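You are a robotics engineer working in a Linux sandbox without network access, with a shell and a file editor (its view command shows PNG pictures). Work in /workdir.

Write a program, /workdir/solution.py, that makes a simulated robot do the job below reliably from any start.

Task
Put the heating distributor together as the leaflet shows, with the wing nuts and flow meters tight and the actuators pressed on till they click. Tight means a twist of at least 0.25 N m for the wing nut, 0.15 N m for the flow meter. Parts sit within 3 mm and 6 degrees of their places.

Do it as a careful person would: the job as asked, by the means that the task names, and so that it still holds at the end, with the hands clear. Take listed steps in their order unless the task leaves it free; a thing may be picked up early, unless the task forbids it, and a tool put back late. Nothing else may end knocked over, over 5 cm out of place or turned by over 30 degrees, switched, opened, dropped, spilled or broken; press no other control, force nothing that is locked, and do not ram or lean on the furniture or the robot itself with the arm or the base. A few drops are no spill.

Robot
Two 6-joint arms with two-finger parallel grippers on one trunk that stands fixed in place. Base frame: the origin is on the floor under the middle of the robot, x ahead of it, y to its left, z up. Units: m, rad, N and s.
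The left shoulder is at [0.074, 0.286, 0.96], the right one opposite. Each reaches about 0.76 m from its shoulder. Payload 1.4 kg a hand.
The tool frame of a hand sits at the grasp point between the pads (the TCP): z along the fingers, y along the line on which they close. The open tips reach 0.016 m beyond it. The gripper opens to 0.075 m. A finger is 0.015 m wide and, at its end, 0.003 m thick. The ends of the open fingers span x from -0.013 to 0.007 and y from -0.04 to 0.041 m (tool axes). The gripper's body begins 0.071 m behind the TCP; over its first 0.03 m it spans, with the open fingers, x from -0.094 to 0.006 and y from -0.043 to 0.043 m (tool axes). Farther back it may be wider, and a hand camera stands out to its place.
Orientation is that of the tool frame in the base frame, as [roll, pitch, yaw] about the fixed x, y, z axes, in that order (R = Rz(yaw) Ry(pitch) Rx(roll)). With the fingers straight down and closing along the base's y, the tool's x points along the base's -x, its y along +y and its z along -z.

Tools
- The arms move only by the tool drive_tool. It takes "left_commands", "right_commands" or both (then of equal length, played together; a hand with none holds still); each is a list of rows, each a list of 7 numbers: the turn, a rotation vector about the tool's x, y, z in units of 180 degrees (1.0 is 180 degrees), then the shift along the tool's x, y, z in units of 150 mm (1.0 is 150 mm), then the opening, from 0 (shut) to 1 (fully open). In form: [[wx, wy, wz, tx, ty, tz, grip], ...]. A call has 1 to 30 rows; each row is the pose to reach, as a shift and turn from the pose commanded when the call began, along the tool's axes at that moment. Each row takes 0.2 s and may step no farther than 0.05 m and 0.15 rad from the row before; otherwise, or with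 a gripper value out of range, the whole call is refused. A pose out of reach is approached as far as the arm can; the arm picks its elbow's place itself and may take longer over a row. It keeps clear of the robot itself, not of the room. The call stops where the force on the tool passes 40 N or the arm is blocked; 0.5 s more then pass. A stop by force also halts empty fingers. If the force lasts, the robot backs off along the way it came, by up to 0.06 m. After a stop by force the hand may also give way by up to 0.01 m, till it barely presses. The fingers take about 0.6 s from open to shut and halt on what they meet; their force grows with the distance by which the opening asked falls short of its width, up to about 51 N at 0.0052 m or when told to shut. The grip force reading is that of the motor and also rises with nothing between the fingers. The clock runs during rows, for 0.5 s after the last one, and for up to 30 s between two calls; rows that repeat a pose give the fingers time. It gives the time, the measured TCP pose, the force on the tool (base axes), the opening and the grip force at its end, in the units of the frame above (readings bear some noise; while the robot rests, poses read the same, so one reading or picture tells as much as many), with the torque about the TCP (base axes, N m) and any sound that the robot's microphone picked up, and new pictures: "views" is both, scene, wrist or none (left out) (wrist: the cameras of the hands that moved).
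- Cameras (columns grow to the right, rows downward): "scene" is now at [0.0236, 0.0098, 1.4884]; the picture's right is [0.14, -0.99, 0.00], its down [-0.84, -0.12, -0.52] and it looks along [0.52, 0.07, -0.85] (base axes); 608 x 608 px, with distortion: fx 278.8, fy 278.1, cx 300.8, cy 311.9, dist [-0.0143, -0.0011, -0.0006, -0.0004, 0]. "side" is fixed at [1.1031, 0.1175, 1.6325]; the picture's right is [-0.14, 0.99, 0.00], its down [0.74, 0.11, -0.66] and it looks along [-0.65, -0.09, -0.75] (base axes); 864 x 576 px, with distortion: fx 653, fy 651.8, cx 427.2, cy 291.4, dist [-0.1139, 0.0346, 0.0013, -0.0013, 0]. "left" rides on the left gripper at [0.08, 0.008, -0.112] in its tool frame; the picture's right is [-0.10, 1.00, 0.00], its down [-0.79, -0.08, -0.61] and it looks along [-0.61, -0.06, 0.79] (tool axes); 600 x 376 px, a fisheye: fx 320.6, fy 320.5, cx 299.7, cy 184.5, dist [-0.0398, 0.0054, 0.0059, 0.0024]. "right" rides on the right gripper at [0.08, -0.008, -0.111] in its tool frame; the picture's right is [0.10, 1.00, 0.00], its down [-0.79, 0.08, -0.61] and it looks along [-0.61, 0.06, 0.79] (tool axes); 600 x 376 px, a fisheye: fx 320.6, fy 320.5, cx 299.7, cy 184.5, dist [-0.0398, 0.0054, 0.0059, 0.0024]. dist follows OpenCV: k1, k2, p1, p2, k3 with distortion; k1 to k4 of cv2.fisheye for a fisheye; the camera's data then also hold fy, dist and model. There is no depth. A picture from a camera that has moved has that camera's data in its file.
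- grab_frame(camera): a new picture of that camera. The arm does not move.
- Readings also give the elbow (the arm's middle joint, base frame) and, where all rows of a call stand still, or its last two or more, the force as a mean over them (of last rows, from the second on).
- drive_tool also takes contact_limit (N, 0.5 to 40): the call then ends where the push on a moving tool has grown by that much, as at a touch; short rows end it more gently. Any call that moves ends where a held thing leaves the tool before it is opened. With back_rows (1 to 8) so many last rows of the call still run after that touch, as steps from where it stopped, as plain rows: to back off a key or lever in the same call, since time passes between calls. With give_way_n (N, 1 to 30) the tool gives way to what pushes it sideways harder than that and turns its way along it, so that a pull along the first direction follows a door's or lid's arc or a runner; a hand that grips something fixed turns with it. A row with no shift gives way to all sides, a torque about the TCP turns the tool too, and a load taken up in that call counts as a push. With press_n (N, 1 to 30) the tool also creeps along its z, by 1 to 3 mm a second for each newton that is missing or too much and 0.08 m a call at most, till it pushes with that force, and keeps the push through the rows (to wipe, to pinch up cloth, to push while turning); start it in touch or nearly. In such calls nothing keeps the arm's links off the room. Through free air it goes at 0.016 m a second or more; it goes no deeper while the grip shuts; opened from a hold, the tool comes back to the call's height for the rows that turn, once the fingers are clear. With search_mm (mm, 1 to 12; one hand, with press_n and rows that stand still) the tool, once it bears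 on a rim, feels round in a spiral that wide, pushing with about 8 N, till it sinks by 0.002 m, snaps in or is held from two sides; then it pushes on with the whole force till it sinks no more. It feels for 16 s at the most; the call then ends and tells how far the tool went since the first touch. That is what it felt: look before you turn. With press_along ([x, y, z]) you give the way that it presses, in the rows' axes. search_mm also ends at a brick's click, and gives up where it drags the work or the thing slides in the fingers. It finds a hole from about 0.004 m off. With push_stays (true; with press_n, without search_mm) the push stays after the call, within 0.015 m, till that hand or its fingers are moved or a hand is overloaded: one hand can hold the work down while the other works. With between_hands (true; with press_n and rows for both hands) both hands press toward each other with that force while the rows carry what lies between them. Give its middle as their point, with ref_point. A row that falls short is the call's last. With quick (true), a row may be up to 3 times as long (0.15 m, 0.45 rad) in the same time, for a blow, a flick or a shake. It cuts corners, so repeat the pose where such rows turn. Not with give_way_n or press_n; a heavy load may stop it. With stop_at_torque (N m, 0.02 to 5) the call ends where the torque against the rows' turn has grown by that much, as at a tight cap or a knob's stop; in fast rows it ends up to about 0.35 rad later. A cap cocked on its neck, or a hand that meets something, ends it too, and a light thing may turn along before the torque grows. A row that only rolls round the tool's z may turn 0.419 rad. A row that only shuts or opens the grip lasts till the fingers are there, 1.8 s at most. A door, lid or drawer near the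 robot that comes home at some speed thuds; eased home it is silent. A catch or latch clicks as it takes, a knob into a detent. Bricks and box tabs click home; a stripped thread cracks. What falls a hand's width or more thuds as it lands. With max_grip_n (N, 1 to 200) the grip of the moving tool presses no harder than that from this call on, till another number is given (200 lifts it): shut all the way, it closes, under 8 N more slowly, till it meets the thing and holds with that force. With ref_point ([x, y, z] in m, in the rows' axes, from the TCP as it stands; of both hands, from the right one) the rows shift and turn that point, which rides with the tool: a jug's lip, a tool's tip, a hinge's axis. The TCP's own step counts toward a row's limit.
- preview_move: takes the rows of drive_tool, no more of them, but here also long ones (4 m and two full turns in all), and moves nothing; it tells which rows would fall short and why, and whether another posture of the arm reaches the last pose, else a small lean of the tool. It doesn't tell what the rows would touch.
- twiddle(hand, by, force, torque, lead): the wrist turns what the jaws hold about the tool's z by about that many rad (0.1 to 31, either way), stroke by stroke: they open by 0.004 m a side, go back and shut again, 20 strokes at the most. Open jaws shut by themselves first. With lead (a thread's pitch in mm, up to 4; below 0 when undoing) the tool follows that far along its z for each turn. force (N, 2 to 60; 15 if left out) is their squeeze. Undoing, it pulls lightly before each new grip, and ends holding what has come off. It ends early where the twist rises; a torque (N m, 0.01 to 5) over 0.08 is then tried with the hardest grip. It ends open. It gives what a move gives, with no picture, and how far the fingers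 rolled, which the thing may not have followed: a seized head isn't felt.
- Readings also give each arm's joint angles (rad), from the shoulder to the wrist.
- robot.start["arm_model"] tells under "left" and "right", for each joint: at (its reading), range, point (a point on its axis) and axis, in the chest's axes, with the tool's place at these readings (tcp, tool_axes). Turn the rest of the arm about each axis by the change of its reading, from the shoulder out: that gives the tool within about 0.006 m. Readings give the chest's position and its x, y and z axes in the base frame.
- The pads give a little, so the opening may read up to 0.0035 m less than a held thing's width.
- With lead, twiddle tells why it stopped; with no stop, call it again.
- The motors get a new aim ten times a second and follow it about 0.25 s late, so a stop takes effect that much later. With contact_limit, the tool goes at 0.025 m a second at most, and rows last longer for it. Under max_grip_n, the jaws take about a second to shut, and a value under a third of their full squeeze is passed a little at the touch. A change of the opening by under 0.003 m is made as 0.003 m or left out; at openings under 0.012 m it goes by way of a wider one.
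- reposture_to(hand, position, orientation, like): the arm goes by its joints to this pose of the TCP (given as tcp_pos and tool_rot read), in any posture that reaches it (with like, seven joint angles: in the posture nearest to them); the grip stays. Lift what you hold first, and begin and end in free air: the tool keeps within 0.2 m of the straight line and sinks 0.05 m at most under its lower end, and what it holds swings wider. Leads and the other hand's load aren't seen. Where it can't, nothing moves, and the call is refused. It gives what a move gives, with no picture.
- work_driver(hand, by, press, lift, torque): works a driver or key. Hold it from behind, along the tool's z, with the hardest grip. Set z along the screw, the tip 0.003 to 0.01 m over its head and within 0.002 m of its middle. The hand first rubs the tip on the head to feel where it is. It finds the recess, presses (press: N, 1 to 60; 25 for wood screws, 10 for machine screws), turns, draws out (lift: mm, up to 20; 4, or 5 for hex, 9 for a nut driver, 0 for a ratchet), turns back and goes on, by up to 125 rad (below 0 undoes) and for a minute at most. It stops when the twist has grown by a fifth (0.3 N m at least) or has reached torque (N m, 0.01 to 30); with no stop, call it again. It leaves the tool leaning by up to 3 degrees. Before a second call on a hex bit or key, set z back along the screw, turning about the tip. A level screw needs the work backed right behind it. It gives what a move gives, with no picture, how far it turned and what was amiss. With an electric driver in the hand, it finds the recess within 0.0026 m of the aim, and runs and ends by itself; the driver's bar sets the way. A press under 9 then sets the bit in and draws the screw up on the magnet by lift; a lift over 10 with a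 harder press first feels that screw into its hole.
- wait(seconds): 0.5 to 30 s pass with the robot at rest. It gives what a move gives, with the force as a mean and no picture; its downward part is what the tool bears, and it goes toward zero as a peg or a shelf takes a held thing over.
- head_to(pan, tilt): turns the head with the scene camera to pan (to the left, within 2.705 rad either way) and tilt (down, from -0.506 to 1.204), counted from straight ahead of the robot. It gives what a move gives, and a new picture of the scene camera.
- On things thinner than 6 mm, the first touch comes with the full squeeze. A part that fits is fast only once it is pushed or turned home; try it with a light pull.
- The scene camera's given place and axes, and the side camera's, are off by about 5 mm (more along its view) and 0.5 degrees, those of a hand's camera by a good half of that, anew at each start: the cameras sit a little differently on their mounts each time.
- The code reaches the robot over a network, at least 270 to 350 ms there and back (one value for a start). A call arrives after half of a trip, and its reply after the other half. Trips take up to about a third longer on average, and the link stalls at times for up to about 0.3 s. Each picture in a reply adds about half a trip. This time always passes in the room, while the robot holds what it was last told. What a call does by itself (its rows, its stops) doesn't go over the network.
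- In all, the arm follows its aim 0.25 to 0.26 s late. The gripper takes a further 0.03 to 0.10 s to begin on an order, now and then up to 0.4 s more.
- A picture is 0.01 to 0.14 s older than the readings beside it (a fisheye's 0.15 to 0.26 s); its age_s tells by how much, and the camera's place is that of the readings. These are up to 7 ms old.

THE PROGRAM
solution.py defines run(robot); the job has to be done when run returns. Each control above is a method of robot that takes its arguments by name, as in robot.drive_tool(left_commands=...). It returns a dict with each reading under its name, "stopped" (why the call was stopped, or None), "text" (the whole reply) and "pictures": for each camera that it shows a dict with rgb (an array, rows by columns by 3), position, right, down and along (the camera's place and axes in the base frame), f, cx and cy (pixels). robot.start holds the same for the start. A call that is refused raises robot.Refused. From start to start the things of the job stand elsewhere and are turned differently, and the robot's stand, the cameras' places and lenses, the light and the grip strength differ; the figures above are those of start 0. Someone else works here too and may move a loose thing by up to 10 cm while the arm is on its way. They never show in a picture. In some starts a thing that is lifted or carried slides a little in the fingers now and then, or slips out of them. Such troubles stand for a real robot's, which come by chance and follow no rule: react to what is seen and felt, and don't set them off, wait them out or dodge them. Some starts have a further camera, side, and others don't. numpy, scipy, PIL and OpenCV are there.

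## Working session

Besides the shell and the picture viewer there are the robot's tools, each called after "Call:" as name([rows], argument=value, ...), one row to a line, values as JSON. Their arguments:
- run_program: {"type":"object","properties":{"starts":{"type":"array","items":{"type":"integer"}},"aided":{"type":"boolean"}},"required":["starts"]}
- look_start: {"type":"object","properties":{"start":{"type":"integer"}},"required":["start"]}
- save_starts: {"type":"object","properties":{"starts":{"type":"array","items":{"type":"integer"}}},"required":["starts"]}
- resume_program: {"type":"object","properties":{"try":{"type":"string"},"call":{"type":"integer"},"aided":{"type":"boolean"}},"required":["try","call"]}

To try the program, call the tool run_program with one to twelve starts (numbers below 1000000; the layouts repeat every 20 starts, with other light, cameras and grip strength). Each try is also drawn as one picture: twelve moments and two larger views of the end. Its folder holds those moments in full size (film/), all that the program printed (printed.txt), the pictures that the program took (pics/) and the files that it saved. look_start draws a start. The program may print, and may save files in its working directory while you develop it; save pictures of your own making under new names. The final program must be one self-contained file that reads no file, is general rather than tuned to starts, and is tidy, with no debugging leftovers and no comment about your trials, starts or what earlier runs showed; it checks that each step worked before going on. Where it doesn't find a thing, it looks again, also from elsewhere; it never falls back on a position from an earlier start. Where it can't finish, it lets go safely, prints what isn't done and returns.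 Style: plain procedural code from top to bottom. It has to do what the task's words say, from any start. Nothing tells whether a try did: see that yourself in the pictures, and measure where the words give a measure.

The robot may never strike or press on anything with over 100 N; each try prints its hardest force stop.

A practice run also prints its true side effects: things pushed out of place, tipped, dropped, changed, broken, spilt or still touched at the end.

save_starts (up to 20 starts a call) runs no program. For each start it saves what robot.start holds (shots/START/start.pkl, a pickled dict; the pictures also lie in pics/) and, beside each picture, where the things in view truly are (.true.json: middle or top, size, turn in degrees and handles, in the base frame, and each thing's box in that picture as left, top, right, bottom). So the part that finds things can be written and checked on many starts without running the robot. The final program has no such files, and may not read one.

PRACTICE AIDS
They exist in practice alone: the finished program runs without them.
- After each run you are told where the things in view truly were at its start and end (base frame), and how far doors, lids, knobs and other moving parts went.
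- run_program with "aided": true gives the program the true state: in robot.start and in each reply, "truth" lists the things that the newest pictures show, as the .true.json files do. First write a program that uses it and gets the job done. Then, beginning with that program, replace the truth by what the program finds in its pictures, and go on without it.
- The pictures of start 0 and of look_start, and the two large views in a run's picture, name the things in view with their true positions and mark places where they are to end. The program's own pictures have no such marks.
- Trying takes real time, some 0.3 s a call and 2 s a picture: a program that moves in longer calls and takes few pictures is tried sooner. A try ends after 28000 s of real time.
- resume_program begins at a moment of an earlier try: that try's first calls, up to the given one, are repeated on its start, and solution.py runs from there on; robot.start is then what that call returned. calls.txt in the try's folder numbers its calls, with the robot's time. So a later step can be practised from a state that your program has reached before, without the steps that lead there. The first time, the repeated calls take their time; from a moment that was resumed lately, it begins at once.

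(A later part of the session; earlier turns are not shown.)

Call:
run_program(starts=[600,602,603,605,606,609,613,616,617,618,619,639], aided=true)

```text
start 600: the program ran to its end; ended at 3001 s after 1194 calls; force stops 0; side effects: none; picture: runs/055_start600/film.png
truly, at the start (base frame, m): distributor stand middle [0.54, 0.06, 0.793], turned -90.0 degrees; red flow bar middle [0.467, 0.347, 0.788], turned -16.0 degrees; blue return bar middle [0.49, 0.432, 0.788], turned -16.0 degrees; clamp strap middle [0.463, 0.238, 0.747], turned 89.0 degrees; clamp strap middle [0.398, 0.023, 0.747], turned 5.0 degrees; wing nut middle [0.347, 0.095, 0.748], turned -109.0 degrees; wing nut middle [0.361, -0.138, 0.748], turned 151.0 degrees; flow meter middle [0.573, -0.131, 0.753], turned -30.0 degrees; valve actuator middle [0.661, -0.176, 0.76], turned 120.0 degrees; flow meter middle [0.349, -0.281, 0.753], turned 47.0 degrees; valve actuator middle [0.559, -0.384, 0.76], turned -74.0 degrees; flow meter middle [0.435, -0.116, 0.753], turned 13.0 degrees; valve actuator middle [0.743, -0.305, 0.76], turned 66.0 degrees; bar rest middle [0.495, 0.385, 0.76], turned -16.0 degrees; meter holder middle [0.495, -0.23, 0.751], turned -90.0 degrees; thumb screw middle [0.4, -0.495, 0.762], turned -90.0 degrees
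truly, at the end (base frame, m): distributor stand middle [0.54, 0.06, 0.793], turned -90.0 degrees; red flow bar middle [0.595, 0.078, 0.804], turned -90.0 degrees; blue return bar middle [0.485, 0.078, 0.804], turned -90.0 degrees; clamp strap middle [0.541, 0.165, 0.822], turned 90.0 degrees; clamp strap middle [0.541, -0.044, 0.822], turned -90.0 degrees; wing nut middle [0.54, -0.045, 0.841], turned 79.0 degrees; wing nut middle [0.54, 0.165, 0.841], turned 74.0 degrees; flow meter middle [0.595, 0.011, 0.857], turned 168.0 degrees; valve actuator middle [0.485, 0.011, 0.85], turned 141.0 degrees; flow meter middle [0.595, 0.061, 0.857], turned 162.0 degrees; valve actuator middle [0.485, 0.111, 0.85], turned 156.0 degrees; flow meter middle [0.595, 0.111, 0.857], turned 94.0 degrees; valve actuator middle [0.485, 0.061, 0.85], turned 145.0 degrees; thumb screw middle [0.4, -0.537, 0.762], turned -90.0 degrees; thumb screw middle [0.4, -0.495, 0.762], turned -90.0 degrees; thumb screw middle [0.4, -0.579, 0.762], turned -90.0 degrees

start 602: the program ran to its end; ended at 4343 s after 1997 calls; force stops 0; side effects: none; picture: runs/055_start602/film.png
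truly, at the start (base frame, m): distributor stand middle [0.55, 0.205, 0.793], turned 98.0 degrees; red flow bar middle [0.502, 0.423, 0.788], turned -10.0 degrees; blue return bar middle [0.517, 0.51, 0.788], turned -10.0 degrees; clamp strap middle [0.361, 0.241, 0.747], turned -161.0 degrees; clamp strap middle [0.405, 0.064, 0.747], turned 1.0 degrees; wing nut middle [0.626, -0.022, 0.748], turned -179.0 degrees; wing nut middle [0.553, -0.285, 0.748], turned 41.0 degrees; flow meter middle [0.359, 0.001, 0.753], turned 20.0 degrees; valve actuator middle [0.409, -0.22, 0.76], turned 15.0 degrees; flow meter middle [0.364, -0.258, 0.753], turned -100.0 degrees; valve actuator middle [0.571, -0.113, 0.76], turned 25.0 degrees; flow meter middle [0.325, -0.071, 0.753], turned 171.0 degrees; valve actuator middle [0.684, -0.138, 0.76], turned 60.0 degrees; meter holder middle [0.495, -0.13, 0.751], turned -90.0 degrees; bar rest middle [0.526, 0.464, 0.76], turned -10.0 degrees; thumb screw middle [0.4, -0.395, 0.762], turned -90.0 degrees
truly, at the end (base frame, m): distributor stand middle [0.549, 0.204, 0.793], turned 99.0 degrees; red flow bar middle [0.497, 0.179, 0.804], turned 99.0 degrees; blue return bar middle [0.606, 0.196, 0.804], turned 99.0 degrees; clamp strap middle [0.534, 0.308, 0.822], turned -81.0 degrees; clamp strap middle [0.565, 0.101, 0.822], turned 98.0 degrees; wing nut middle [0.564, 0.101, 0.841], turned -97.0 degrees; wing nut middle [0.533, 0.308, 0.841], turned 68.0 degrees; flow meter middle [0.495, 0.195, 0.857], turned -156.0 degrees; valve actuator middle [0.611, 0.163, 0.851], turned -41.0 degrees; flow meter middle [0.502, 0.146, 0.857], turned -116.0 degrees; valve actuator middle [0.603, 0.213, 0.851], turned 148.0 degrees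; flow meter middle [0.487, 0.245, 0.857], turned 87.0 degrees; valve actuator middle [0.596, 0.262, 0.85], turned 124.0 degrees; thumb screw middle [0.4, -0.521, 0.762], turned -90.0 degrees; thumb screw middle [0.4, -0.479, 0.762], turned -90.0 degrees; blanking plug middle [0.4, -0.577, 0.748], turned -90.0 degrees

start 603: the program ran to its end; ended at 2872 s after 1105 calls; force stops 0; side effects: none; picture: runs/055_start603/film.png
truly, at the start (base frame, m): distributor stand middle [0.501, 0.206, 0.793], turned -95.0 degrees; red flow bar middle [0.504, 0.489, 0.788], turned -6.0 degrees; blue return bar middle [0.512, 0.576, 0.788], turned -6.0 degrees; clamp strap middle [0.311, 0.328, 0.747], turned 0.0 degrees; clamp strap middle [0.318, 0.123, 0.747], turned 14.0 degrees; wing nut middle [0.361, -0.117, 0.748], turned 90.0 degrees; wing nut middle [0.31, -0.204, 0.748], turned -174.0 degrees; flow meter middle [0.62, 0.01, 0.753], turned -172.0 degrees; valve actuator middle [0.7, -0.148, 0.76], turned -124.0 degrees; flow meter middle [0.61, -0.121, 0.753], turned -19.0 degrees; valve actuator middle [0.52, -0.231, 0.76], turned -53.0 degrees; flow meter middle [0.333, -0.007, 0.753], turned 63.0 degrees; valve actuator middle [0.426, -0.228, 0.76], turned 126.0 degrees; meter holder middle [0.445, -0.08, 0.751], turned -90.0 degrees; thumb screw middle [0.35, -0.345, 0.762], turned -90.0 degrees; thumb screw middle [0.35, -0.387, 0.762], turned -90.0 degrees
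truly, at the end (base frame, m): distributor stand middle [0.501, 0.206, 0.793], turned -95.0 degrees; red flow bar middle [0.558, 0.218, 0.804], turned -95.0 degrees; blue return bar middle [0.448, 0.228, 0.804], turned -95.0 degrees; clamp strap middle [0.51, 0.31, 0.822], turned -95.0 degrees; clamp strap middle [0.491, 0.101, 0.822], turned 85.0 degrees; wing nut middle [0.492, 0.102, 0.841], turned 30.0 degrees; wing nut middle [0.511, 0.311, 0.841], turned 159.0 degrees; flow meter middle [0.552, 0.151, 0.857], turned -114.0 degrees; valve actuator middle [0.442, 0.161, 0.85], turned -123.0 degrees; flow meter middle [0.556, 0.201, 0.857], turned 1.0 degrees; valve actuator middle [0.446, 0.211, 0.85], turned -133.0 degrees; flow meter middle [0.561, 0.251, 0.857], turned -114.0 degrees; valve actuator middle [0.451, 0.26, 0.85], turned -123.0 degrees; thumb screw middle [0.35, -0.471, 0.762], turned -90.0 degrees; blanking plug middle [0.35, -0.527, 0.748], turned -90.0 degrees; cable entry plate middle [0.325, -0.655, 0.753], turned -90.0 degrees

start 605: the program ran to its end; ended at 3184 s after 1137 calls; force stops 0; side effects: none; picture: runs/055_start605/film.png
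truly, at the start (base frame, m): distributor stand middle [0.44, 0.36, 0.793], turned -90.0 degrees; red flow bar middle [0.427, 0.666, 0.788], turned 1.0 degrees; blue return bar middle [0.425, 0.754, 0.788], turned 1.0 degrees; clamp strap middle [0.46, 0.556, 0.747], turned 105.0 degrees; clamp strap middle [0.249, 0.259, 0.747], turned 7.0 degrees; wing nut middle [0.474, 0.187, 0.748], turned 38.0 degrees; wing nut middle [0.461, -0.073, 0.748], turned 108.0 degrees; flow meter middle [0.234, 0.421, 0.753], turned -122.0 degrees; valve actuator middle [0.483, 0.108, 0.76], turned 54.0 degrees; flow meter middle [0.323, 0.08, 0.753], turned 175.0 degrees; valve actuator middle [0.231, 0.123, 0.76], turned -45.0 degrees; flow meter middle [0.233, -0.012, 0.753], turned -145.0 degrees; valve actuator middle [0.585, 0.066, 0.76], turned 93.0 degrees; meter holder middle [0.368, 0.066, 0.751], turned -102.0 degrees; thumb screw middle [0.3, -0.195, 0.762], turned -90.0 degrees; thumb screw middle [0.3, -0.237, 0.762], turned -90.0 degrees
truly, at the end (base frame, m): distributor stand middle [0.44, 0.36, 0.793], turned -90.0 degrees; red flow bar middle [0.495, 0.376, 0.804], turned -90.0 degrees; blue return bar middle [0.386, 0.377, 0.804], turned -90.0 degrees; clamp strap middle [0.439, 0.464, 0.822], turned 90.0 degrees; clamp strap middle [0.44, 0.255, 0.822], turned 90.0 degrees; wing nut middle [0.44, 0.255, 0.841], turned 68.0 degrees; wing nut middle [0.44, 0.465, 0.841], turned -120.0 degrees; flow meter middle [0.495, 0.359, 0.857], turned -176.0 degrees; valve actuator middle [0.386, 0.36, 0.85], turned 135.0 degrees; flow meter middle [0.495, 0.309, 0.857], turned 39.0 degrees; valve actuator middle [0.385, 0.31, 0.85], turned 116.0 degrees; flow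 meter middle [0.495, 0.409, 0.857], turned -155.0 degrees; valve actuator middle [0.386, 0.41, 0.85], turned 123.0 degrees; cable entry plate middle [0.275, -0.505, 0.753], turned -90.0 degrees; cable entry plate middle [0.325, -0.505, 0.753], turned -90.0 degrees; comb busbar middle [0.32, -0.645, 0.748], turned -90.0 degrees

start 606: the program ran to its end; ended at 4676 s after 1336 calls; force stops 0; side effects: none; picture: runs/055_start606/film.png
truly, at the start (base frame, m): distributor stand middle [0.536, 0.224, 0.793], turned -86.0 degrees; red flow bar middle [0.43, 0.492, 0.788], turned -6.0 degrees; blue return bar middle [0.439, 0.579, 0.788], turned -6.0 degrees; clamp strap middle [0.348, 0.205, 0.747], turned -175.0 degrees; clamp strap middle [0.286, -0.069, 0.747], turned 165.0 degrees; wing nut middle [0.324, -0.21, 0.748], turned 127.0 degrees; wing nut middle [0.294, 0.172, 0.748], turned -27.0 degrees; flow meter middle [0.264, 0.017, 0.753], turned 145.0 degrees; valve actuator middle [0.608, -0.032, 0.76], turned 84.0 degrees; flow meter middle [0.597, 0.029, 0.753], turned 34.0 degrees; valve actuator middle [0.337, 0.081, 0.76], turned -18.0 degrees; flow meter middle [0.489, -0.039, 0.753], turned 35.0 degrees; valve actuator middle [0.601, -0.157, 0.76], turned -83.0 degrees; meter holder middle [0.47, -0.1, 0.751], turned -65.0 degrees; thumb screw middle [0.35, -0.345, 0.762], turned -90.0 degrees; thumb screw middle [0.35, -0.387, 0.762], turned -90.0 degrees
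truly, at the end (base frame, m): distributor stand middle [0.536, 0.224, 0.793], turned -86.0 degrees; red flow bar middle [0.59, 0.246, 0.804], turned -86.0 degrees; blue return bar middle [0.48, 0.238, 0.804], turned -86.0 degrees; clamp strap middle [0.529, 0.329, 0.822], turned -86.0 degrees; clamp strap middle [0.545, 0.121, 0.822], turned -86.0 degrees; wing nut middle [0.529, 0.329, 0.841], turned 60.0 degrees; wing nut middle [0.276, 0.276, 0.751], turned -55.0 degrees; flow meter middle [0.264, 0.017, 0.753], turned 145.0 degrees; valve actuator middle [0.539, -0.024, 0.766], turned -138.0 degrees; flow meter middle [0.597, 0.029, 0.753], turned 34.0 degrees; valve actuator middle [0.398, 0.154, 0.76], turned -45.0 degrees; flow meter middle [0.37, -0.102, 0.753], turned -30.0 degrees; valve actuator middle [0.601, -0.157, 0.76], turned -83.0 degrees; thumb screw middle [0.35, -0.471, 0.762], turned -90.0 degrees; blanking plug middle [0.35, -0.527, 0.748], turned -90.0 degrees; cable entry plate middle [0.325, -0.655, 0.753], turned -90.0 degrees
Stopped: the nut is not where it was
Not done: 1 of 2 nut parts
Not done: 3 of 3 meter parts
Not done: 3 of 3 actuator parts

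start 609: the program ran to its end; ended at 3023 s after 1204 calls; force stops 0; side effects: none; picture: runs/055_start609/film.png
truly, at the start (base frame, m): distributor stand middle [0.54, 0.06, 0.793], turned -90.0 degrees; red flow bar middle [0.464, 0.349, 0.788], turned 12.0 degrees; blue return bar middle [0.446, 0.435, 0.788], turned 12.0 degrees; clamp strap middle [0.406, 0.181, 0.747], turned -7.0 degrees; clamp strap middle [0.376, -0.087, 0.747], turned -2.0 degrees; wing nut middle [0.351, 0.146, 0.748], turned -114.0 degrees; wing nut middle [0.63, -0.224, 0.748], turned -128.0 degrees; flow meter middle [0.683, 0.044, 0.753], turned -28.0 degrees; valve actuator middle [0.655, -0.15, 0.76], turned 44.0 degrees; flow meter middle [0.487, -0.376, 0.753], turned -150.0 degrees; valve actuator middle [0.385, -0.246, 0.76], turned 160.0 degrees; flow meter middle [0.411, -0.076, 0.753], turned -27.0 degrees; valve actuator middle [0.635, -0.344, 0.76], turned -154.0 degrees; meter holder middle [0.495, -0.23, 0.751], turned -90.0 degrees; bar rest middle [0.472, 0.396, 0.76], turned 12.0 degrees; thumb screw middle [0.4, -0.495, 0.762], turned -90.0 degrees
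truly, at the end (base frame, m): distributor stand middle [0.54, 0.06, 0.793], turned -90.0 degrees; red flow bar middle [0.595, 0.077, 0.804], turned -90.0 degrees; blue return bar middle [0.485, 0.077, 0.804], turned -90.0 degrees; clamp strap middle [0.539, 0.165, 0.822], turned 90.0 degrees; clamp strap middle [0.54, -0.044, 0.822], turned 89.0 degrees; wing nut middle [0.54, 0.165, 0.841], turned 63.0 degrees; wing nut middle [0.54, -0.045, 0.841], turned 101.0 degrees; flow meter middle [0.595, 0.06, 0.857], turned 161.0 degrees; valve actuator middle [0.485, 0.01, 0.85], turned -75.0 degrees; flow meter middle [0.595, 0.01, 0.857], turned -169.0 degrees; valve actuator middle [0.485, 0.11, 0.85], turned -126.0 degrees; flow meter middle [0.595, 0.11, 0.857], turned 176.0 degrees; valve actuator middle [0.485, 0.06, 0.85], turned -124.0 degrees; thumb screw middle [0.4, -0.537, 0.762], turned -90.0 degrees; thumb screw middle [0.4, -0.579, 0.762], turned -90.0 degrees; thumb screw middle [0.4, -0.495, 0.762], turned -90.0 degrees

start 613: the program ran to its end; ended at 878 s after 237 calls; force stops 0; side effects: none; picture: runs/055_start613/film.png
truly, at the start (base frame, m): distributor stand middle [0.513, 0.208, 0.793], turned -86.0 degrees; red flow bar middle [0.561, 0.444, 0.788], turned -10.0 degrees; blue return bar middle [0.575, 0.531, 0.788], turned -10.0 degrees; clamp strap middle [0.361, 0.302, 0.747], turned 8.0 degrees; clamp strap middle [0.371, 0.128, 0.747], turned -6.0 degrees; wing nut middle [0.346, -0.008, 0.748], turned 133.0 degrees; wing nut middle [0.288, -0.12, 0.748], turned 139.0 degrees; flow meter middle [0.602, -0.189, 0.753], turned -52.0 degrees; valve actuator middle [0.471, -0.303, 0.76], turned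 84.0 degrees; flow meter middle [0.277, 0.101, 0.753], turned 142.0 degrees; valve actuator middle [0.569, 0.002, 0.76], turned 1.0 degrees; flow meter middle [0.572, -0.261, 0.753], turned 148.0 degrees; valve actuator middle [0.466, 0.021, 0.76], turned -3.0 degrees; thumb screw middle [0.35, -0.395, 0.762], turned -90.0 degrees; thumb screw middle [0.35, -0.437, 0.762], turned -90.0 degrees; thumb screw middle [0.35, -0.479, 0.762], turned -90.0 degrees
truly, at the end (base frame, m): distributor stand middle [0.513, 0.208, 0.793], turned -86.0 degrees; red flow bar middle [0.563, 0.399, 0.782], turned -34.0 degrees; blue return bar middle [0.575, 0.531, 0.788], turned -10.0 degrees; clamp strap middle [0.336, 0.3, 0.747], turned 0.0 degrees; clamp strap middle [0.371, 0.128, 0.747], turned -6.0 degrees; wing nut middle [0.346, -0.008, 0.748], turned 133.0 degrees; wing nut middle [0.288, -0.12, 0.748], turned 139.0 degrees; flow meter middle [0.602, -0.189, 0.753], turned -52.0 degrees; valve actuator middle [0.471, -0.303, 0.76], turned 84.0 degrees; flow meter middle [0.277, 0.101, 0.753], turned 142.0 degrees; valve actuator middle [0.569, 0.002, 0.76], turned 1.0 degrees; flow meter middle [0.572, -0.261, 0.753], turned 148.0 degrees; valve actuator middle [0.548, -0.098, 0.76], turned 60.0 degrees; thumb screw middle [0.35, -0.521, 0.762], turned -90.0 degrees; thumb screw middle [0.35, -0.479, 0.762], turned -90.0 degrees; thumb screw middle [0.35, -0.437, 0.762], turned -90.0 degrees
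Stopped: there is no way to take the red bar
Not done: 1 of 1 red bar parts
Not done: 1 of 1 blue bar parts
Not done: 2 of 2 strap parts
Not done: 2 of 2 nut parts
Not done: 3 of 3 meter parts
Not done: 3 of 3 actuator parts

start 616: the program ran to its end; ended at 3160 s after 1232 calls; force stops 0; side effects: none; picture: runs/055_start616/film.png
truly, at the start (base frame, m): distributor stand middle [0.64, 0.13, 0.793], turned 84.0 degrees; red flow bar middle [0.526, 0.398, 0.788], turned -17.0 degrees; blue return bar middle [0.552, 0.482, 0.788], turned -17.0 degrees; clamp strap middle [0.401, 0.18, 0.747], turned 1.0 degrees; clamp strap middle [0.455, 0.037, 0.747], turned 3.0 degrees; wing nut middle [0.434, -0.194, 0.748], turned -4.0 degrees; wing nut middle [0.761, -0.217, 0.748], turned -93.0 degrees; flow meter middle [0.493, -0.326, 0.753], turned 137.0 degrees; valve actuator middle [0.433, -0.121, 0.76], turned 30.0 degrees; flow meter middle [0.51, 0.081, 0.753], turned 138.0 degrees; valve actuator middle [0.619, -0.206, 0.76], turned -84.0 degrees; flow meter middle [0.402, -0.265, 0.753], turned 161.0 degrees; valve actuator middle [0.437, -0.349, 0.76], turned -178.0 degrees; meter holder middle [0.545, -0.18, 0.751], turned -90.0 degrees; bar rest middle [0.555, 0.435, 0.76], turned -17.0 degrees; thumb screw middle [0.45, -0.445, 0.762], turned -90.0 degrees
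truly, at the end (base frame, m): distributor stand middle [0.64, 0.13, 0.793], turned 84.0 degrees; red flow bar middle [0.583, 0.12, 0.804], turned 84.0 degrees; blue return bar middle [0.693, 0.109, 0.804], turned 84.0 degrees; clamp strap middle [0.628, 0.027, 0.822], turned -96.0 degrees; clamp strap middle [0.65, 0.236, 0.822], turned 84.0 degrees; wing nut middle [0.65, 0.235, 0.841], turned 99.0 degrees; wing nut middle [0.629, 0.026, 0.841], turned 69.0 degrees; flow meter middle [0.59, 0.187, 0.857], turned 88.0 degrees; valve actuator middle [0.695, 0.126, 0.85], turned 146.0 degrees; flow meter middle [0.585, 0.137, 0.857], turned -136.0 degrees; valve actuator middle [0.7, 0.175, 0.851], turned 164.0 degrees; flow meter middle [0.58, 0.087, 0.857], turned -152.0 degrees; valve actuator middle [0.69, 0.076, 0.85], turned 173.0 degrees; thumb screw middle [0.45, -0.529, 0.762], turned -90.0 degrees; thumb screw middle [0.45, -0.571, 0.762], turned -90.0 degrees; thumb screw middle [0.45, -0.487, 0.762], turned -90.0 degrees

start 617: the program ran to its end; ended at 2766 s after 1075 calls; force stops 0; side effects: none; picture: runs/055_start617/film.png
truly, at the start (base frame, m): distributor stand middle [0.525, 0.192, 0.793], turned -85.0 degrees; red flow bar middle [0.506, 0.453, 0.788], turned 10.0 degrees; blue return bar middle [0.491, 0.54, 0.788], turned 10.0 degrees; clamp strap middle [0.381, 0.269, 0.747], turned -5.0 degrees; clamp strap middle [0.38, 0.065, 0.747], turned 0.0 degrees; wing nut middle [0.386, -0.19, 0.748], turned 161.0 degrees; wing nut middle [0.378, -0.069, 0.748], turned 64.0 degrees; flow meter middle [0.319, 0.201, 0.753], turned -87.0 degrees; valve actuator middle [0.581, -0.217, 0.76], turned 33.0 degrees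; flow meter middle [0.595, -0.14, 0.753], turned -132.0 degrees; valve actuator middle [0.478, -0.297, 0.76], turned -47.0 degrees; flow meter middle [0.669, -0.197, 0.753], turned 158.0 degrees; valve actuator middle [0.616, -0.306, 0.76], turned -175.0 degrees; thumb screw middle [0.4, -0.437, 0.762], turned -90.0 degrees; thumb screw middle [0.4, -0.479, 0.762], turned -90.0 degrees; thumb screw middle [0.4, -0.395, 0.762], turned -90.0 degrees
truly, at the end (base frame, m): distributor stand middle [0.525, 0.192, 0.793], turned -85.0 degrees; red flow bar middle [0.579, 0.214, 0.804], turned -85.0 degrees; blue return bar middle [0.469, 0.203, 0.804], turned -84.0 degrees; clamp strap middle [0.516, 0.296, 0.822], turned -85.0 degrees; clamp strap middle [0.535, 0.089, 0.822], turned 96.0 degrees; wing nut middle [0.515, 0.297, 0.841], turned 76.0 degrees; wing nut middle [0.535, 0.088, 0.841], turned 62.0 degrees; flow meter middle [0.585, 0.147, 0.857], turned -165.0 degrees; valve actuator middle [0.476, 0.136, 0.85], turned -133.0 degrees; flow meter middle [0.581, 0.197, 0.857], turned 162.0 degrees; valve actuator middle [0.466, 0.236, 0.851], turned -127.0 degrees; flow meter middle [0.576, 0.247, 0.857], turned 175.0 degrees; valve actuator middle [0.471, 0.186, 0.85], turned -163.0 degrees; thumb screw middle [0.4, -0.521, 0.762], turned -90.0 degrees; thumb screw middle [0.4, -0.479, 0.762], turned -90.0 degrees; thumb screw middle [0.4, -0.437, 0.762], turned -90.0 degrees

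start 618: the program ran to its end; ended at 3127 s after 1284 calls; force stops 0; side effects: none; picture: runs/055_start618/film.png
truly, at the start (base frame, m): distributor stand middle [0.607, 0.336, 0.793], turned -101.0 degrees; red flow bar middle [0.582, 0.601, 0.788], turned -9.0 degrees; blue return bar middle [0.596, 0.688, 0.788], turned -9.0 degrees; clamp strap middle [0.396, 0.355, 0.747], turned -3.0 degrees; clamp strap middle [0.452, 0.391, 0.747], turned 177.0 degrees; wing nut middle [0.443, -0.142, 0.748], turned 72.0 degrees; wing nut middle [0.513, -0.111, 0.748], turned 81.0 degrees; flow meter middle [0.682, -0.091, 0.753], turned 135.0 degrees; valve actuator middle [0.399, 0.226, 0.76], turned -103.0 degrees; flow meter middle [0.448, 0.131, 0.753], turned -111.0 degrees; valve actuator middle [0.469, -0.031, 0.76], turned 144.0 degrees; flow meter middle [0.598, -0.09, 0.753], turned -159.0 degrees; valve actuator middle [0.428, 0.052, 0.76], turned 95.0 degrees; thumb screw middle [0.45, -0.371, 0.762], turned -90.0 degrees; thumb screw middle [0.45, -0.329, 0.762], turned -90.0 degrees; thumb screw middle [0.45, -0.287, 0.762], turned -90.0 degrees
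truly, at the end (base frame, m): distributor stand middle [0.607, 0.336, 0.793], turned -101.0 degrees; red flow bar middle [0.664, 0.342, 0.804], turned -101.0 degrees; blue return bar middle [0.555, 0.364, 0.804], turned -101.0 degrees; clamp strap middle [0.588, 0.234, 0.822], turned -101.0 degrees; clamp strap middle [0.626, 0.438, 0.822], turned 80.0 degrees; wing nut middle [0.587, 0.233, 0.841], turned 79.0 degrees; wing nut middle [0.626, 0.439, 0.841], turned 104.0 degrees; flow meter middle [0.651, 0.276, 0.857], turned 103.0 degrees; valve actuator middle [0.561, 0.396, 0.85], turned 124.0 degrees; flow meter middle [0.67, 0.375, 0.857], turned 167.0 degrees; valve actuator middle [0.552, 0.347, 0.85], turned 23.0 degrees; flow meter middle [0.661, 0.326, 0.857], turned -175.0 degrees; valve actuator middle [0.543, 0.298, 0.85], turned 95.0 degrees; cable entry plate middle [0.425, -0.555, 0.753], turned -90.0 degrees

start 619: the program ran to its end; ended at 1120 s after 418 calls; force stops 0; side effects: none; picture: runs/055_start619/film.png
truly, at the start (base frame, m): distributor stand middle [0.59, 0.11, 0.793], turned -90.0 degrees; red flow bar middle [0.557, 0.362, 0.788], turned 0.0 degrees; blue return bar middle [0.525, 0.486, 0.782], turned 160.0 degrees; clamp strap middle [0.443, 0.194, 0.747], turned 17.0 degrees; clamp strap middle [0.395, -0.012, 0.747], turned 6.0 degrees; wing nut middle [0.394, -0.131, 0.748], turned 179.0 degrees; wing nut middle [0.433, -0.264, 0.748], turned 108.0 degrees; flow meter middle [0.686, -0.113, 0.753], turned 7.0 degrees; valve actuator middle [0.758, -0.243, 0.76], turned 119.0 degrees; flow meter middle [0.457, -0.102, 0.753], turned 110.0 degrees; valve actuator middle [0.416, -0.193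, 0.76], turned -151.0 degrees; flow meter middle [0.725, 0.049, 0.753], turned -121.0 degrees; valve actuator middle [0.539, -0.36, 0.76], turned -8.0 degrees; meter holder middle [0.545, -0.18, 0.751], turned -90.0 degrees; thumb screw middle [0.45, -0.445, 0.762], turned -90.0 degrees; thumb screw middle [0.45, -0.487, 0.762], turned -90.0 degrees
truly, at the end (base frame, m): distributor stand middle [0.591, 0.109, 0.793], turned -90.0 degrees; red flow bar middle [0.646, 0.126, 0.804], turned -90.0 degrees; blue return bar middle [0.537, 0.125, 0.804], turned -90.0 degrees; clamp strap middle [0.592, 0.004, 0.822], turned -90.0 degrees; clamp strap middle [0.403, -0.01, 0.747], turned 5.0 degrees; wing nut middle [0.394, -0.131, 0.748], turned 179.0 degrees; wing nut middle [0.433, -0.264, 0.748], turned 108.0 degrees; flow meter middle [0.43, 0.137, 0.753], turned -91.0 degrees; valve actuator middle [0.696, -0.262, 0.76], turned -158.0 degrees; flow meter middle [0.457, -0.102, 0.753], turned 110.0 degrees; valve actuator middle [0.416, -0.193, 0.76], turned -151.0 degrees; flow meter middle [0.431, 0.221, 0.753], turned -151.0 degrees; valve actuator middle [0.539, -0.36, 0.76], turned -8.0 degrees; thumb screw middle [0.45, -0.529, 0.762], turned -90.0 degrees; thumb screw middle [0.45, -0.571, 0.762], turned -90.0 degrees; thumb screw middle [0.45, -0.487, 0.762], turned -90.0 degrees
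Stopped: the left arm does not get to its goal
Not done: 1 of 2 strap parts
Not done: 2 of 2 nut parts
Not done: 3 of 3 meter parts
Not done: 3 of 3 actuator parts

start 639: the program ran to its end; ended at 8359 s after 2508 calls; force stops 0; side effects: none; picture: runs/055_start639/film.png
truly, at the start (base frame, m): distributor stand middle [0.59, 0.11, 0.793], turned -90.0 degrees; red flow bar middle [0.557, 0.362, 0.788], turned 0.0 degrees; blue return bar middle [0.525, 0.486, 0.782], turned 160.0 degrees; clamp strap middle [0.443, 0.194, 0.747], turned 17.0 degrees; clamp strap middle [0.395, -0.012, 0.747], turned 6.0 degrees; wing nut middle [0.394, -0.131, 0.748], turned 179.0 degrees; wing nut middle [0.433, -0.264, 0.748], turned 108.0 degrees; flow meter middle [0.686, -0.113, 0.753], turned 7.0 degrees; valve actuator middle [0.758, -0.243, 0.76], turned 119.0 degrees; flow meter middle [0.457, -0.102, 0.753], turned 110.0 degrees; valve actuator middle [0.416, -0.193, 0.76], turned -151.0 degrees; flow meter middle [0.725, 0.049, 0.753], turned -121.0 degrees; valve actuator middle [0.539, -0.36, 0.76], turned -8.0 degrees; meter holder middle [0.545, -0.18, 0.751], turned -90.0 degrees; thumb screw middle [0.45, -0.445, 0.762], turned -90.0 degrees; thumb screw middle [0.45, -0.487, 0.762], turned -90.0 degrees
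truly, at the end (base frame, m): distributor stand middle [0.59, 0.11, 0.793], turned -90.0 degrees; red flow bar middle [0.645, 0.128, 0.804], turned -90.0 degrees; blue return bar middle [0.535, 0.126, 0.804], turned -90.0 degrees; clamp strap middle [0.589, 0.005, 0.822], turned -90.0 degrees; clamp strap middle [0.589, 0.214, 0.822], turned 90.0 degrees; wing nut middle [0.59, 0.005, 0.841], turned -125.0 degrees; wing nut middle [0.59, 0.215, 0.841], turned -153.0 degrees; flow meter middle [0.645, 0.061, 0.857], turned -162.0 degrees; valve actuator middle [0.535, 0.109, 0.85], turned -155.0 degrees; flow meter middle [0.645, 0.161, 0.857], turned -74.0 degrees; valve actuator middle [0.535, 0.159, 0.85], turned -131.0 degrees; flow meter middle [0.645, 0.111, 0.857], turned 125.0 degrees; valve actuator middle [0.535, 0.059, 0.85], turned -125.0 degrees; thumb screw middle [0.45, -0.529, 0.762], turned -90.0 degrees; thumb screw middle [0.45, -0.571, 0.762], turned -90.0 degrees; thumb screw middle [0.45, -0.487, 0.762], turned -90.0 degrees
```

```bash
cd /workdir; for r in runs/055_*; do echo $r $(grep -c SETBACK $r/log.txt) $(grep -c 'stock: gone' $r/log.txt); grep SETBACK $r/log.txt | sed 's/.*SETBACK//' | cut -c1-60 | sort | uniq -c | sort -rn | head -8; done; cat rl.sh
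```

```text
runs/055_start600 0 0
runs/055_start602 7 1
      3  the meter does not go into its seat 
      2  the nut slipped from the fingers 
      1  the nut does not lie as expected 
      1  the left arm does not get to its goal 
runs/055_start603 2 1
      2  the right arm does not get to its goal 
runs/055_start605 0 0
runs/055_start606 13 9
      8  the nut is not where it was 
      3  the nut slipped from the fingers 
      1  the nut is nowhere to be seen 
      1  the nut does not lie as expected 
runs/055_start609 1 0
      1  the left arm cannot go straight to its goal 
runs/055_start613 12 1
     11  there is no way to take the red bar 
      1  the red bar slipped from the fingers 
runs/055_start616 1 0
      1  the strap is not where it was 
runs/055_start617 1 1
      1  the nut is not where it was 
runs/055_start618 0 0
runs/055_start619 14 0
     13  the left arm does not get to its goal 
      1  the strap does not lie as expected 
runs/055_start639 9 5
      3  the red bar is nowhere to be seen 
      2  the red bar is not where it was 
      1  there is no way to take the red bar 
      1  the red bar slipped from the fingers 
      1  the nut does not come tight 
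      1  the left arm does not get to its goal 
#!/bin/sh
# rl.sh RUN [from-call]: condensed log
cut -c1-${3:-190} /workdir/runs/$1*/log.txt | sed 's/deg \[.*//; s/np.float64//g' | awk -v n=${2:-0} '{c=substr($1,2)+0; if(c>=n || substr($1,1,1)!="[") print}' | grep -v -e '] load' -e '] stand' -e '] hover' -e '] rim' -e '] LAND'
```

```bash
cd /workdir && sed -n 207,347p src/p1_base.py
```

```text
def readings(hand):
    """The motors' angles, refined by the steadier reading of the tool's pose."""
    q = SIGN[hand] * (np.array(S.reply[hand + '_joint angles'])[[0, 1, 3, 4, 5, 6]] - [0, 0, 0, 0, np.pi / 2, 0])
    tool, weight = as_read(hand, q), np.repeat([8.0, 1.5], 3)
    turn = Rotation.from_euler('xyz', S.reply[hand + '_tool_rot']) * Rotation.from_matrix(tool[:3, :3].T)
    miss = weight * np.r_[S.reply[hand + '_tcp_pos'] - tool[:3, 3], turn.as_rotvec()]
    effect = weight[:, None] * jacobian(hand, q, forward(hand, q)[:3, 3])
    return q + np.linalg.solve(effect.T @ effect + 0.2 * np.eye(6), effect.T @ miss)


def joints(hand):
    q = readings(hand)
    return q + offsets(hand, q) - BACKLASH * S.arm[hand].side


def tool_pose(hand):
    return forward(hand, joints(hand))


def opening(hand):
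    return S.reply[hand + '_opening']


def command(hand, aim):
    """Give the motors an aim outright. Rows count from the last aim, which a stop of either arm changes."""
    S.arm[hand].aim, S.arm[hand].adrift, tool = aim, False, as_read(hand, aim)
    try:
        S.reply = S.robot.reposture_to(hand=hand, position=tool[:3, 3].tolist(), like=list(S.reply[hand + '_joint angles']),
                                       orientation=Rotation.from_matrix(tool[:3, :3]).as_euler('xyz').tolist())
    except S.robot.Refused:
        pass


def drive(hand, aims, width=None, **options):
    """Send motor aims as rows. Returns whether all of them were played."""
    arm = S.arm[hand]
    steps = [] if width is None or abs(width - arm.width) < 0.001 else [arm.aim]
    arm.width = arm.width if width is None else float(np.clip(width, 0, 0.075))
    for before, after in zip([arm.aim] + list(aims), aims):
        distance, angle = apart(forward(hand, before), forward(hand, after))
        count = int(max(distance / 0.04, angle / 0.125, np.abs(after - before).max() / 0.2) / (3 if 'quick' in options else 1)) + 1
        steps += list(np.linspace(before, after, count + 1)[1:])
    for first in range(0, len(steps), 30):
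        part, start = steps[first:first + 30], inverse(forward(hand, arm.aim))
        rows = [np.r_[to_vector(start @ forward(hand, q))[[3, 4, 5, 0, 1, 2]], arm.width] for q in part]
        rows = np.array(rows) / [np.pi, np.pi, np.pi, 0.15, 0.15, 0.15, 0.075]
        S.reply = S.robot.drive_tool(**{hand + '_commands': rows.tolist()}, **options)
        arm.aim = part[-1]
        done = not S.reply['stopped'] and 'out of reach' not in S.reply['text']
        S.snapped |= 'snap' in S.reply['text'] or 'click' in S.reply['text']
        slipped = 'left the tool' in (S.reply['stopped'] or '')
        if not done:
            S.arm[HANDS[hand == 'left']].adrift = True
            command(hand, readings(hand))
        if arm.load and not arm.width and (slipped or opening(hand) < 0.003):
            lost, arm.load, arm.weight = arm.load, None, 0
            lose(lost, tool_pose(hand) @ arm.hold)
            raise Setback('the %s slipped from the fingers' % lost.kind)
        if not done:
            return False
    return True


def aim_for(hand, q, lead, push=0.0):
    """The aim that brings the joints to `q` from the side `lead`, bearing the load and pushing down (per joint, in N)."""
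    arm, tool = S.arm[hand], forward(hand, q)
    aim = q - offsets(hand, q) + arm.lag.mean(0) + lead * (arm.lag[1] - arm.lag[0]) / 2
    aim += BACKLASH * np.where(lead == 0, arm.side, lead) - push * jacobian(hand, q, tool[:3, 3])[2] / STIFFNESS
    if arm.weight:
        aim += arm.weight * jacobian(hand, q, apply(tool @ arm.hold, BAR_CENTRE))[2] / STIFFNESS
    return np.clip(aim, LOW + 0.01, HIGH - 0.01)


def follow(hand, path, width=None, free=True, push=0.0, pushing=False):
    """Move through joint positions, one row each. A free move teaches how far the joints lag.

    A push builds up over the first rows, unless the hand is pushing already.
    """
    arm = S.arm[hand]
    before = readings(hand)
    start = last = joints(hand)
    lead, side, aims = np.zeros(6), arm.side, []
    for q in path:
        moving = np.abs(q - last) > 0.0011
        lead, last = np.where(moving, np.sign(q - last), lead), np.where(moving, q, last)
        aims += [] if aims or pushing else [aim_for(hand, start, 0.7 * lead)]
        aims.append(aim_for(hand, q, lead, push * (1 if pushing else min(1, len(aims) / min(len(path), 4)))))
    done = drive(hand, aims + aims[-1:], width)
    moved = readings(hand) - before
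    arm.side = np.where(np.abs(np.array(path) - start).max(0) > 0.03, lead, np.clip(side + moved / BACKLASH, -1, 1))
    if free and done:
        miss = np.clip(path[-1] - joints(hand), -0.02, 0.02)
        arm.lag = np.clip(arm.lag + 0.4 * miss * [lead < 0, lead > 0], FRICTION - 0.02, FRICTION + 0.02)
    return done


def straight(hand, start, goal, stride=0.01):
    """Joint positions along a straight line of the tool, or None."""
    distance, angle = apart(start, goal)
    count = int(max(distance / stride, angle / (6 * stride))) + 1
    step = to_vector(inverse(start) @ goal)
    path = [solve_joints(hand, start @ from_vector(step * k / count)) for k in range(1, count + 1)]
    return None if any(q is None for q in path) else path


def shift(hand, goal, stride=0.01, **options):
    path = straight(hand, tool_pose(hand), goal, stride)
    if path is None:
        raise failure(hand, 'the %s arm cannot go straight to its goal' % hand)
    return follow(hand, path, **options)


def settle(hand, goal, point, way, within, slop=(0.004, 0.03)):
    """Bring a point of the tool frame onto the line along `way` through its goal.

    The last millimetres are left to the wrist, which sticks least. `slop` is the error along the line and the
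    angle that may remain.
    """
    across = np.eye(3) - np.outer(way, way)
    for attempt in range(7):
        q = joints(hand)
        tool = forward(hand, q)
        miss = apply(goal, point) - apply(tool, point)
        rough = abs(miss @ way) > slop[0] or apart(tool, goal)[1] > slop[1] or np.linalg.norm(across @ miss) > 0.005
        if rough and attempt < 3:
            shift(hand, goal, 0.005)
        elif np.linalg.norm(across @ miss) > 0.007 or abs(miss @ way) > slop[0] + 0.009:
            raise failure(hand, 'the %s arm does not get to its goal' % hand)
        elif np.linalg.norm(across @ miss) > within:
            effect = across @ jacobian(hand, q, apply(tool, point))[:3, 3:5]
            q[3:5] += np.linalg.solve(effect.T @ effect + 1e-4 * np.eye(2), effect.T @ miss)
            follow(hand, [q])
        else:
            break


def set_jaws(hand, width, force=200):
    """Open or shut the fingers, with the joints slack."""
    drive(hand, [aim_for(hand, joints(hand), np.zeros(6))] * 2, width, max_grip_n=force)
```

```bash
cd /workdir && grep -n -e '>>' -e SETBACK -e '] plan' -e DONE runs/055_start619/log.txt | cut -c1-260 | tail -50
```

```text
27:[59 t190] plan strap right 1  0.022 [-0. -2. 19.] [0. 0.] 50/87 -> 50/88 [ 0.7201 -0.2505  0.7684] 9.4
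74:[133 t383] SETBACK the left arm does not get to its goal 
85:[159 t447] plan red bar left 1  0.027 [-0. -1. 35.]  35/73 -> 35/73 [0.6457 0.1094 0.807 ] 12.7
94:[179 t491] SETBACK the left arm does not get to its goal 
100:[191 t526] plan red bar left 1  0.027 [-1. -3. 34.]  39/76 -> 40/78 [0.651  0.1104 0.8105] 13.8
118:[218 t578] DONE red bar ([0.645, 0.127, 0.804], -90.0, 0)
120:[221 t587] plan blue bar left 1  0.034 [-14.   0.   7.]  19/56 -> 15/53 [0.5364 0.1104 0.8079] 5.2
138:[250 t644] DONE blue bar ([0.537, 0.125, 0.804], -90.0, 0)
140:[253 t654] plan strap right 1  0.022 [ 0.  2. 20.] [0.  0.6] 45/83 -> 45/83 [0.595  0.0063 0.8106] 7.2
176:[294 t740] DONE strap ([0.592, 0.004, 0.822], -90.0, 0)
178:[297 t749] plan strap left 1  0.022 [-0.  2. 21.] [0.  0.1] 25/63 -> 25/63 [0.5926 0.2141 0.8131] 4.8
181:[303 t767] SETBACK the left arm does not get to its goal 
182:[307 t779] plan strap left 1  0.022 [-0.  2. 21.] [0.  0.1] 26/63 -> 25/63 [0.5926 0.2141 0.8131] 6.3
185:[313 t798] SETBACK the left arm does not get to its goal 
186:[317 t809] plan strap left 1  0.022 [-0.  2. 21.] [0.  0.1] 25/63 -> 25/63 [0.5926 0.2141 0.8131] 6.3
189:[323 t827] SETBACK the left arm does not get to its goal 
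190:[327 t838] plan strap left 1  0.022 [-0. -1. 20.] [0.  0.1] 40/78 -> 40/78 [0.5926 0.2141 0.8131] 6.5
193:[333 t857] SETBACK the left arm does not get to its goal 
194:[337 t868] plan strap left 1  0.022 [-0.  2. 21.] [0.  0.1] 26/63 -> 25/63 [0.5926 0.2141 0.8131] 7.8
197:[343 t886] SETBACK the left arm does not get to its goal 
198:[347 t898] plan strap left 1  0.022 [-0. -1. 20.] [0.  0.1] 40/78 -> 40/78 [0.5926 0.2141 0.8131] 8.0
201:[353 t916] SETBACK the left arm does not get to its goal 
202:[357 t927] plan strap left 1  0.022 [-0. -1. 20.] [0.  0.1] 40/78 -> 40/78 [0.5926 0.2141 0.8131] 8.0
205:[364 t947] SETBACK the left arm does not get to its goal 
206:[368 t962] plan strap left 1  0.022 [-1.  4. 22.] [-6.9  6.4] 17/54 -> 20/54 [0.5926 0.2127 0.8132] 8.7
210:[371 t973] SETBACK the strap does not lie as expected 
214:[377 t994] plan strap left 1  0.022 [-1.  4. 22.] [-6.9  6.4] 16/53 -> 20/54 [0.5926 0.2127 0.8132] 8.7
217:[385 t1020] SETBACK the left arm does not get to its goal 
218:[389 t1031] plan strap left 1  0.022 [-0.  2. 21.] [0.  0.1] 25/63 -> 25/63 [0.5926 0.2141 0.8131] 9.3
221:[395 t1050] SETBACK the left arm does not get to its goal 
222:[399 t1062] plan strap left 1  0.022 [-0.  2. 21.] [0.  0.1] 25/63 -> 25/63 [0.5926 0.2141 0.8131] 9.3
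225:[405 t1080] SETBACK the left arm does not get to its goal 
226:[409 t1091] plan strap left 1  0.022 [-0. -1. 20.] [0.  0.1] 40/78 -> 40/78 [0.5926 0.2141 0.8131] 9.5
229:[415 t1110] SETBACK the left arm does not get to its goal 
```

```bash
cd /workdir && sed -n '56,95p;176,232p' runs/055_start619/log.txt | cut -c1-200 | sed 's/np.float64//g'; ls runs/055_start619 | head -30; sed -n '298,306p' runs/055_start619/calls.txt | cut -c1-300
```

```text
[102 t295] rim [-0.5  0.5  0. ] 0.73
[102 t295] rim [-0.5 -0.5  0. ] 0.8
[102 t295] rim [-0.2  0.   0. ] 0.72
[102 t295] rim [ 0.5 -3.5  0. ] 0.74
[102 t295] rim [ 0.5 -2.2  0. ] 0.81
[102 t295] rim [0.2 0.5 0. ] 0.73
[102 t295] posture [1.52, 1.14, 0.74] 3 ([0.425, -0.338, 0.747], -60.0, 0)
[102 t295] aside meter right False [0.398  0.14   0.7531]
[104 t308] track meter 0.59 0.71 58 shown 1.00 0 [ 1.8 -0.1  0.5] mm [-0.   0.1  0.9] deg
[107 t312] track meter 0.62 0.74 58 shown 1.00 0 [ 2.1  0.6 -0.1] mm [-0.   0.  -0.1] deg
[114 t324] at grasp [-4.3  0.5 -8.5] mm [-0.   1.  -0.1] deg
[115 t326] closed 0.0235 35.7 ([-9.3, -3.1, 0.1], [0.02, -0.03, 0.0])
[117 t329] load 0.59 47 [ 0.3 -0.1  0.1] mm [ 0.1 -0.   0. ] deg slid 0.51 40 [-0.3 -0.2 -0.6] mm [-0.3  2.  -0.2] deg
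[120 t340]   lower 1 5.1 [-4.0, -6.7, 3.9]
[123 t346] laid ([0.43, 0.137, 0.753], -91.0, 90)
[127 t362] locate meter 0.85 0.90 109 0 [-1.4 -3.6  0.1] mm [-0.   0.1 -0.7] deg
[127 t362] aside meter left True [0.414  0.2477 0.7531]
[130 t376] track meter 0.81 0.84 89 shown 1.00 0 [ 3.4  0.9 -0.6] mm [ 0.2 -0.1 -1.2] deg
[133 t383] SETBACK the left arm does not get to its goal 
[134 t385] aside meter left True [0.414  0.2477 0.7531]
[136 t394] track meter 0.83 0.80 94 shown 1.00 0 [ 0.   0.2 -0.1] mm [ 0.  -0.  -0.7] deg
[141 t401] track meter 0.81 0.79 97 shown 1.00 0 [ 0.6 -0.6 -0.5] mm [ 0.3 -0.2 -0.5] deg
[146 t411]   lower 1 2.9 [-8.5, 2.5, 4.8]
[146 t411] at grasp [ 0.6  0.6 -0.7] mm [ 0. -0.  0.] deg
[147 t413] closed 0.024 36.4 ([-8.0, 3.3, 0.3], [-0.04, -0.08, -0.02])
[152 t429]   lower 1 3.9 [-4.0, 1.0, 8.6]
[155 t434] laid ([0.431, 0.221, 0.753], -151.0, 90)
[157 t440] locate meter 0.90 0.91 117 0 [-0.1  1.  -0.3] mm [ 0.1  0.  -0.9] deg
[157 t440] rest 0.8 65 [-2.  -0.2 -0. ] mm [ 0.  0. -0.] deg
[159 t447] plan red bar left 1  0.027 [-0. -1. 35.]  35/73 -> 35/73 [0.6457 0.1094 0.807 ] 12.7
[161 t456] track red bar 0.70 0.49 348 shown 1.00 0 [2.3 1.5 0.1] mm [0.5 0.4 0.1] deg
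[163 t459] track red bar 0.69 0.48 353 shown 1.00 0 [2.6 2.  0.5] mm [0.7 0.2 0.1] deg
[170 t471] at grasp [-1.  -0.2  0.9] mm [-0.  -0.  -0.1] deg
[171 t472] closed 0.0255 57.8 ([-7.1, 0.6, -0.6], [0.02, 0.05, 0.02])
[173 t475] load 0.74 348 [-0.1 -1.5  0.3] mm [ 0.4 -0.2 -0.3] deg slid 0.75 352 [ 1.6  0.3 -0.2] mm [ 0.1 -0.5  0. ] deg
[176 t484] stand 0.92 119 [5.7 1.  3.1] mm [ 0.1 -0.4  0.2] deg [0.4 0.2 0.2 1.7 5.1 5. ]
[176 t484] load 0.81 399 [-3.8  0.6 -2.1] mm [ 0.1 -0.7 -0.2] deg slid 0.81 398 [1.9 0.6 4. ] mm [-0.2 -0.6  0.1] deg
[176 t484] hover [ -5.2   6.8 -17.4] mm [1.  2.3 0.9] deg ([0.652, 0.12, 0.846], -91.0, 2)
[179 t491] SETBACK the left arm does not get to its goal 
[183 t504]   lower 2 8.8 [-6.8, 1.0, 1.1]
[294 t740] DONE strap ([0.592, 0.004, 0.822], -90.0, 0)
[294 t740] checkpoint strap1
[297 t749] plan strap left 1  0.022 [-0.  2. 21.] [0.  0.1] 25/63 -> 25/63 [0.5926 0.2141 0.8131] 4.8
[300 t760] rim [0. 1. 0.] 0.73
[300 t760] track strap 0.76 0.72 107 shown 0.93 0 [-1.3 -3.3 -0.7] mm [-0.7 -0.2 -0.2] deg
[303 t767] SETBACK the left arm does not get to its goal 
[307 t779] plan strap left 1  0.022 [-0.  2. 21.] [0.  0.1] 26/63 -> 25/63 [0.5926 0.2141 0.8131] 6.3
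[310 t790] rim [-0.2  0.   0. ] 0.73
[310 t790] track strap 0.93 0.80 117 shown 0.81 0 [ 0.8 -0.1 -0.1] mm [ 0.1 -0.1 -0.1] deg
[313 t798] SETBACK the left arm does not get to its goal 
[317 t809] plan strap left 1  0.022 [-0.  2. 21.] [0.  0.1] 25/63 -> 25/63 [0.5926 0.2141 0.8131] 6.3
[320 t820] rim [ 0.  -0.2  0. ] 0.72
[320 t820] track strap 0.75 0.82 103 shown 0.93 0 [-0.6  0.1 -0.2] mm [-0.3 -0.2 -0.1] deg
[323 t827] SETBACK the left arm does not get to its goal 
[327 t838] plan strap left 1  0.022 [-0. -1. 20.] [0.  0.1] 40/78 -> 40/78 [0.5926 0.2141 0.8131] 6.5
[330 t850] rim [0. 2. 0.] 0.66
[330 t850] track strap 0.85 0.65 109 shown 0.97 0 [-0.2 -3.7 -0.8] mm [-0.6 -0.1  0.1] deg
[333 t857] SETBACK the left arm does not get to its goal 
[337 t868] plan strap left 1  0.022 [-0.  2. 21.] [0.  0.1] 26/63 -> 25/63 [0.5926 0.2141 0.8131] 7.8
[340 t879] rim [0. 0. 0.] 0.72
[340 t879] track strap 0.92 0.83 112 shown 0.79 0 [ 0.4  2.  -1.3] mm [-0.3 -0.1  0. ] deg
[343 t886] SETBACK the left arm does not get to its goal 
[347 t898] plan strap left 1  0.022 [-0. -1. 20.] [0.  0.1] 40/78 -> 40/78 [0.5926 0.2141 0.8131] 8.0
[350 t909] rim [ 0.  -0.5  0. ] 0.73
[350 t909] track strap 0.85 0.73 105 shown 0.95 0 [ 0.9 -1.3 -0.4] mm [-0.4  0.  -0. ] deg
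[353 t916] SETBACK the left arm does not get to its goal 
[357 t927] plan strap left 1  0.022 [-0. -1. 20.] [0.  0.1] 40/78 -> 40/78 [0.5926 0.2141 0.8131] 8.0
[360 t938] rim [0.5 3.8 0. ] 0.48
[360 t938] track strap 0.70 0.65 95 shown 1.00 0 [-3.4 -3.6 -1.9] mm [-0.4 -0.3 -0.2] deg
[364 t947] SETBACK the left arm does not get to its goal 
[368 t962] plan strap left 1  0.022 [-1.  4. 22.] [-6.9  6.4] 17/54 -> 20/54 [0.5926 0.2127 0.8132] 8.7
[371 t973] rim [-1.  3.  0.] 0.32
[371 t973] rim [-0.2  0.   0. ] 0.52
[371 t973] track strap 0.89 0.87 104 shown 0.76 0 [ 8.4  8.8 -0.9] mm [-0.3 -0.1 -1.4] deg
[371 t973] SETBACK the strap does not lie as expected 
[377 t994] rim [-0.5  0.5  0. ] 0.74
[377 t994] rim [-0.5  0.5  0. ] 0.74
[377 t994] locate strap 0.85 0.91 129 0 [2.4 1.4 2.2] mm [0.5 0.2 0.3] deg
[377 t994] plan strap left 1  0.022 [-1.  4. 22.] [-6.9  6.4] 16/53 -> 20/54 [0.5926 0.2127 0.8132] 8.7
[382 t1012] rim [ 0.  -0.5  0. ] 0.71
[382 t1012] track strap 0.76 0.90 93 shown 0.78 0 [-2.9 -0.6 -0.1] mm [-0.1 -0.  -0.4] deg
[385 t1020] SETBACK the left arm does not get to its goal 
[389 t1031] plan strap left 1  0.022 [-0.  2. 21.] [0.  0.1] 25/63 -> 25/63 [0.5926 0.2141 0.8131] 9.3
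[392 t1042] rim [ 0.  -0.2  0. ] 0.74
[392 t1042] track strap 0.86 0.78 64 shown 0.79 0 [ 0.3 -0.4 -0.1] mm [0.  0.  0.2] deg
[395 t1050] SETBACK the left arm does not get to its goal 
[399 t1062] plan strap left 1  0.022 [-0.  2. 21.] [0.  0.1] 25/63 -> 25/63 [0.5926 0.2141 0.8131] 9.3
[402 t1073] rim [ 0.  -0.2  0. ] 0.73
[402 t1073] track strap 0.78 0.81 109 shown 0.93 0 [ 1.5 -0.  -0.6] mm [-0.4 -0.3  0.5] deg
[405 t1080] SETBACK the left arm does not get to its goal 
[409 t1091] plan strap left 1  0.022 [-0. -1. 20.] [0.  0.1] 40/78 -> 40/78 [0.5926 0.2141 0.8131] 9.5
[412 t1102] rim [0.  1.8 0. ] 0.63
[412 t1102] track strap 0.82 0.65 104 shown 0.97 0 [-0.1 -3.3 -0.4] mm [-0.6 -0.1 -0.1] deg
[415 t1110] SETBACK the left arm does not get to its goal 
calls.txt
ck_blue1.pkl
ck_cal.pkl
ck_red1.pkl
ck_strap1.pkl
film
film.png
log.txt
pics
printed.txt
solution.py
views.pkl
298 758.4 s drive_tool
299 760.1 s drive_tool
300 760.4 s grab_frame
301 762.9 s drive_tool
302 765.2 s drive_tool
303 767.4 s drive_tool
304 769.9 s drive_tool
305 776.9 s drive_tool
306 778.8 s drive_tool
```

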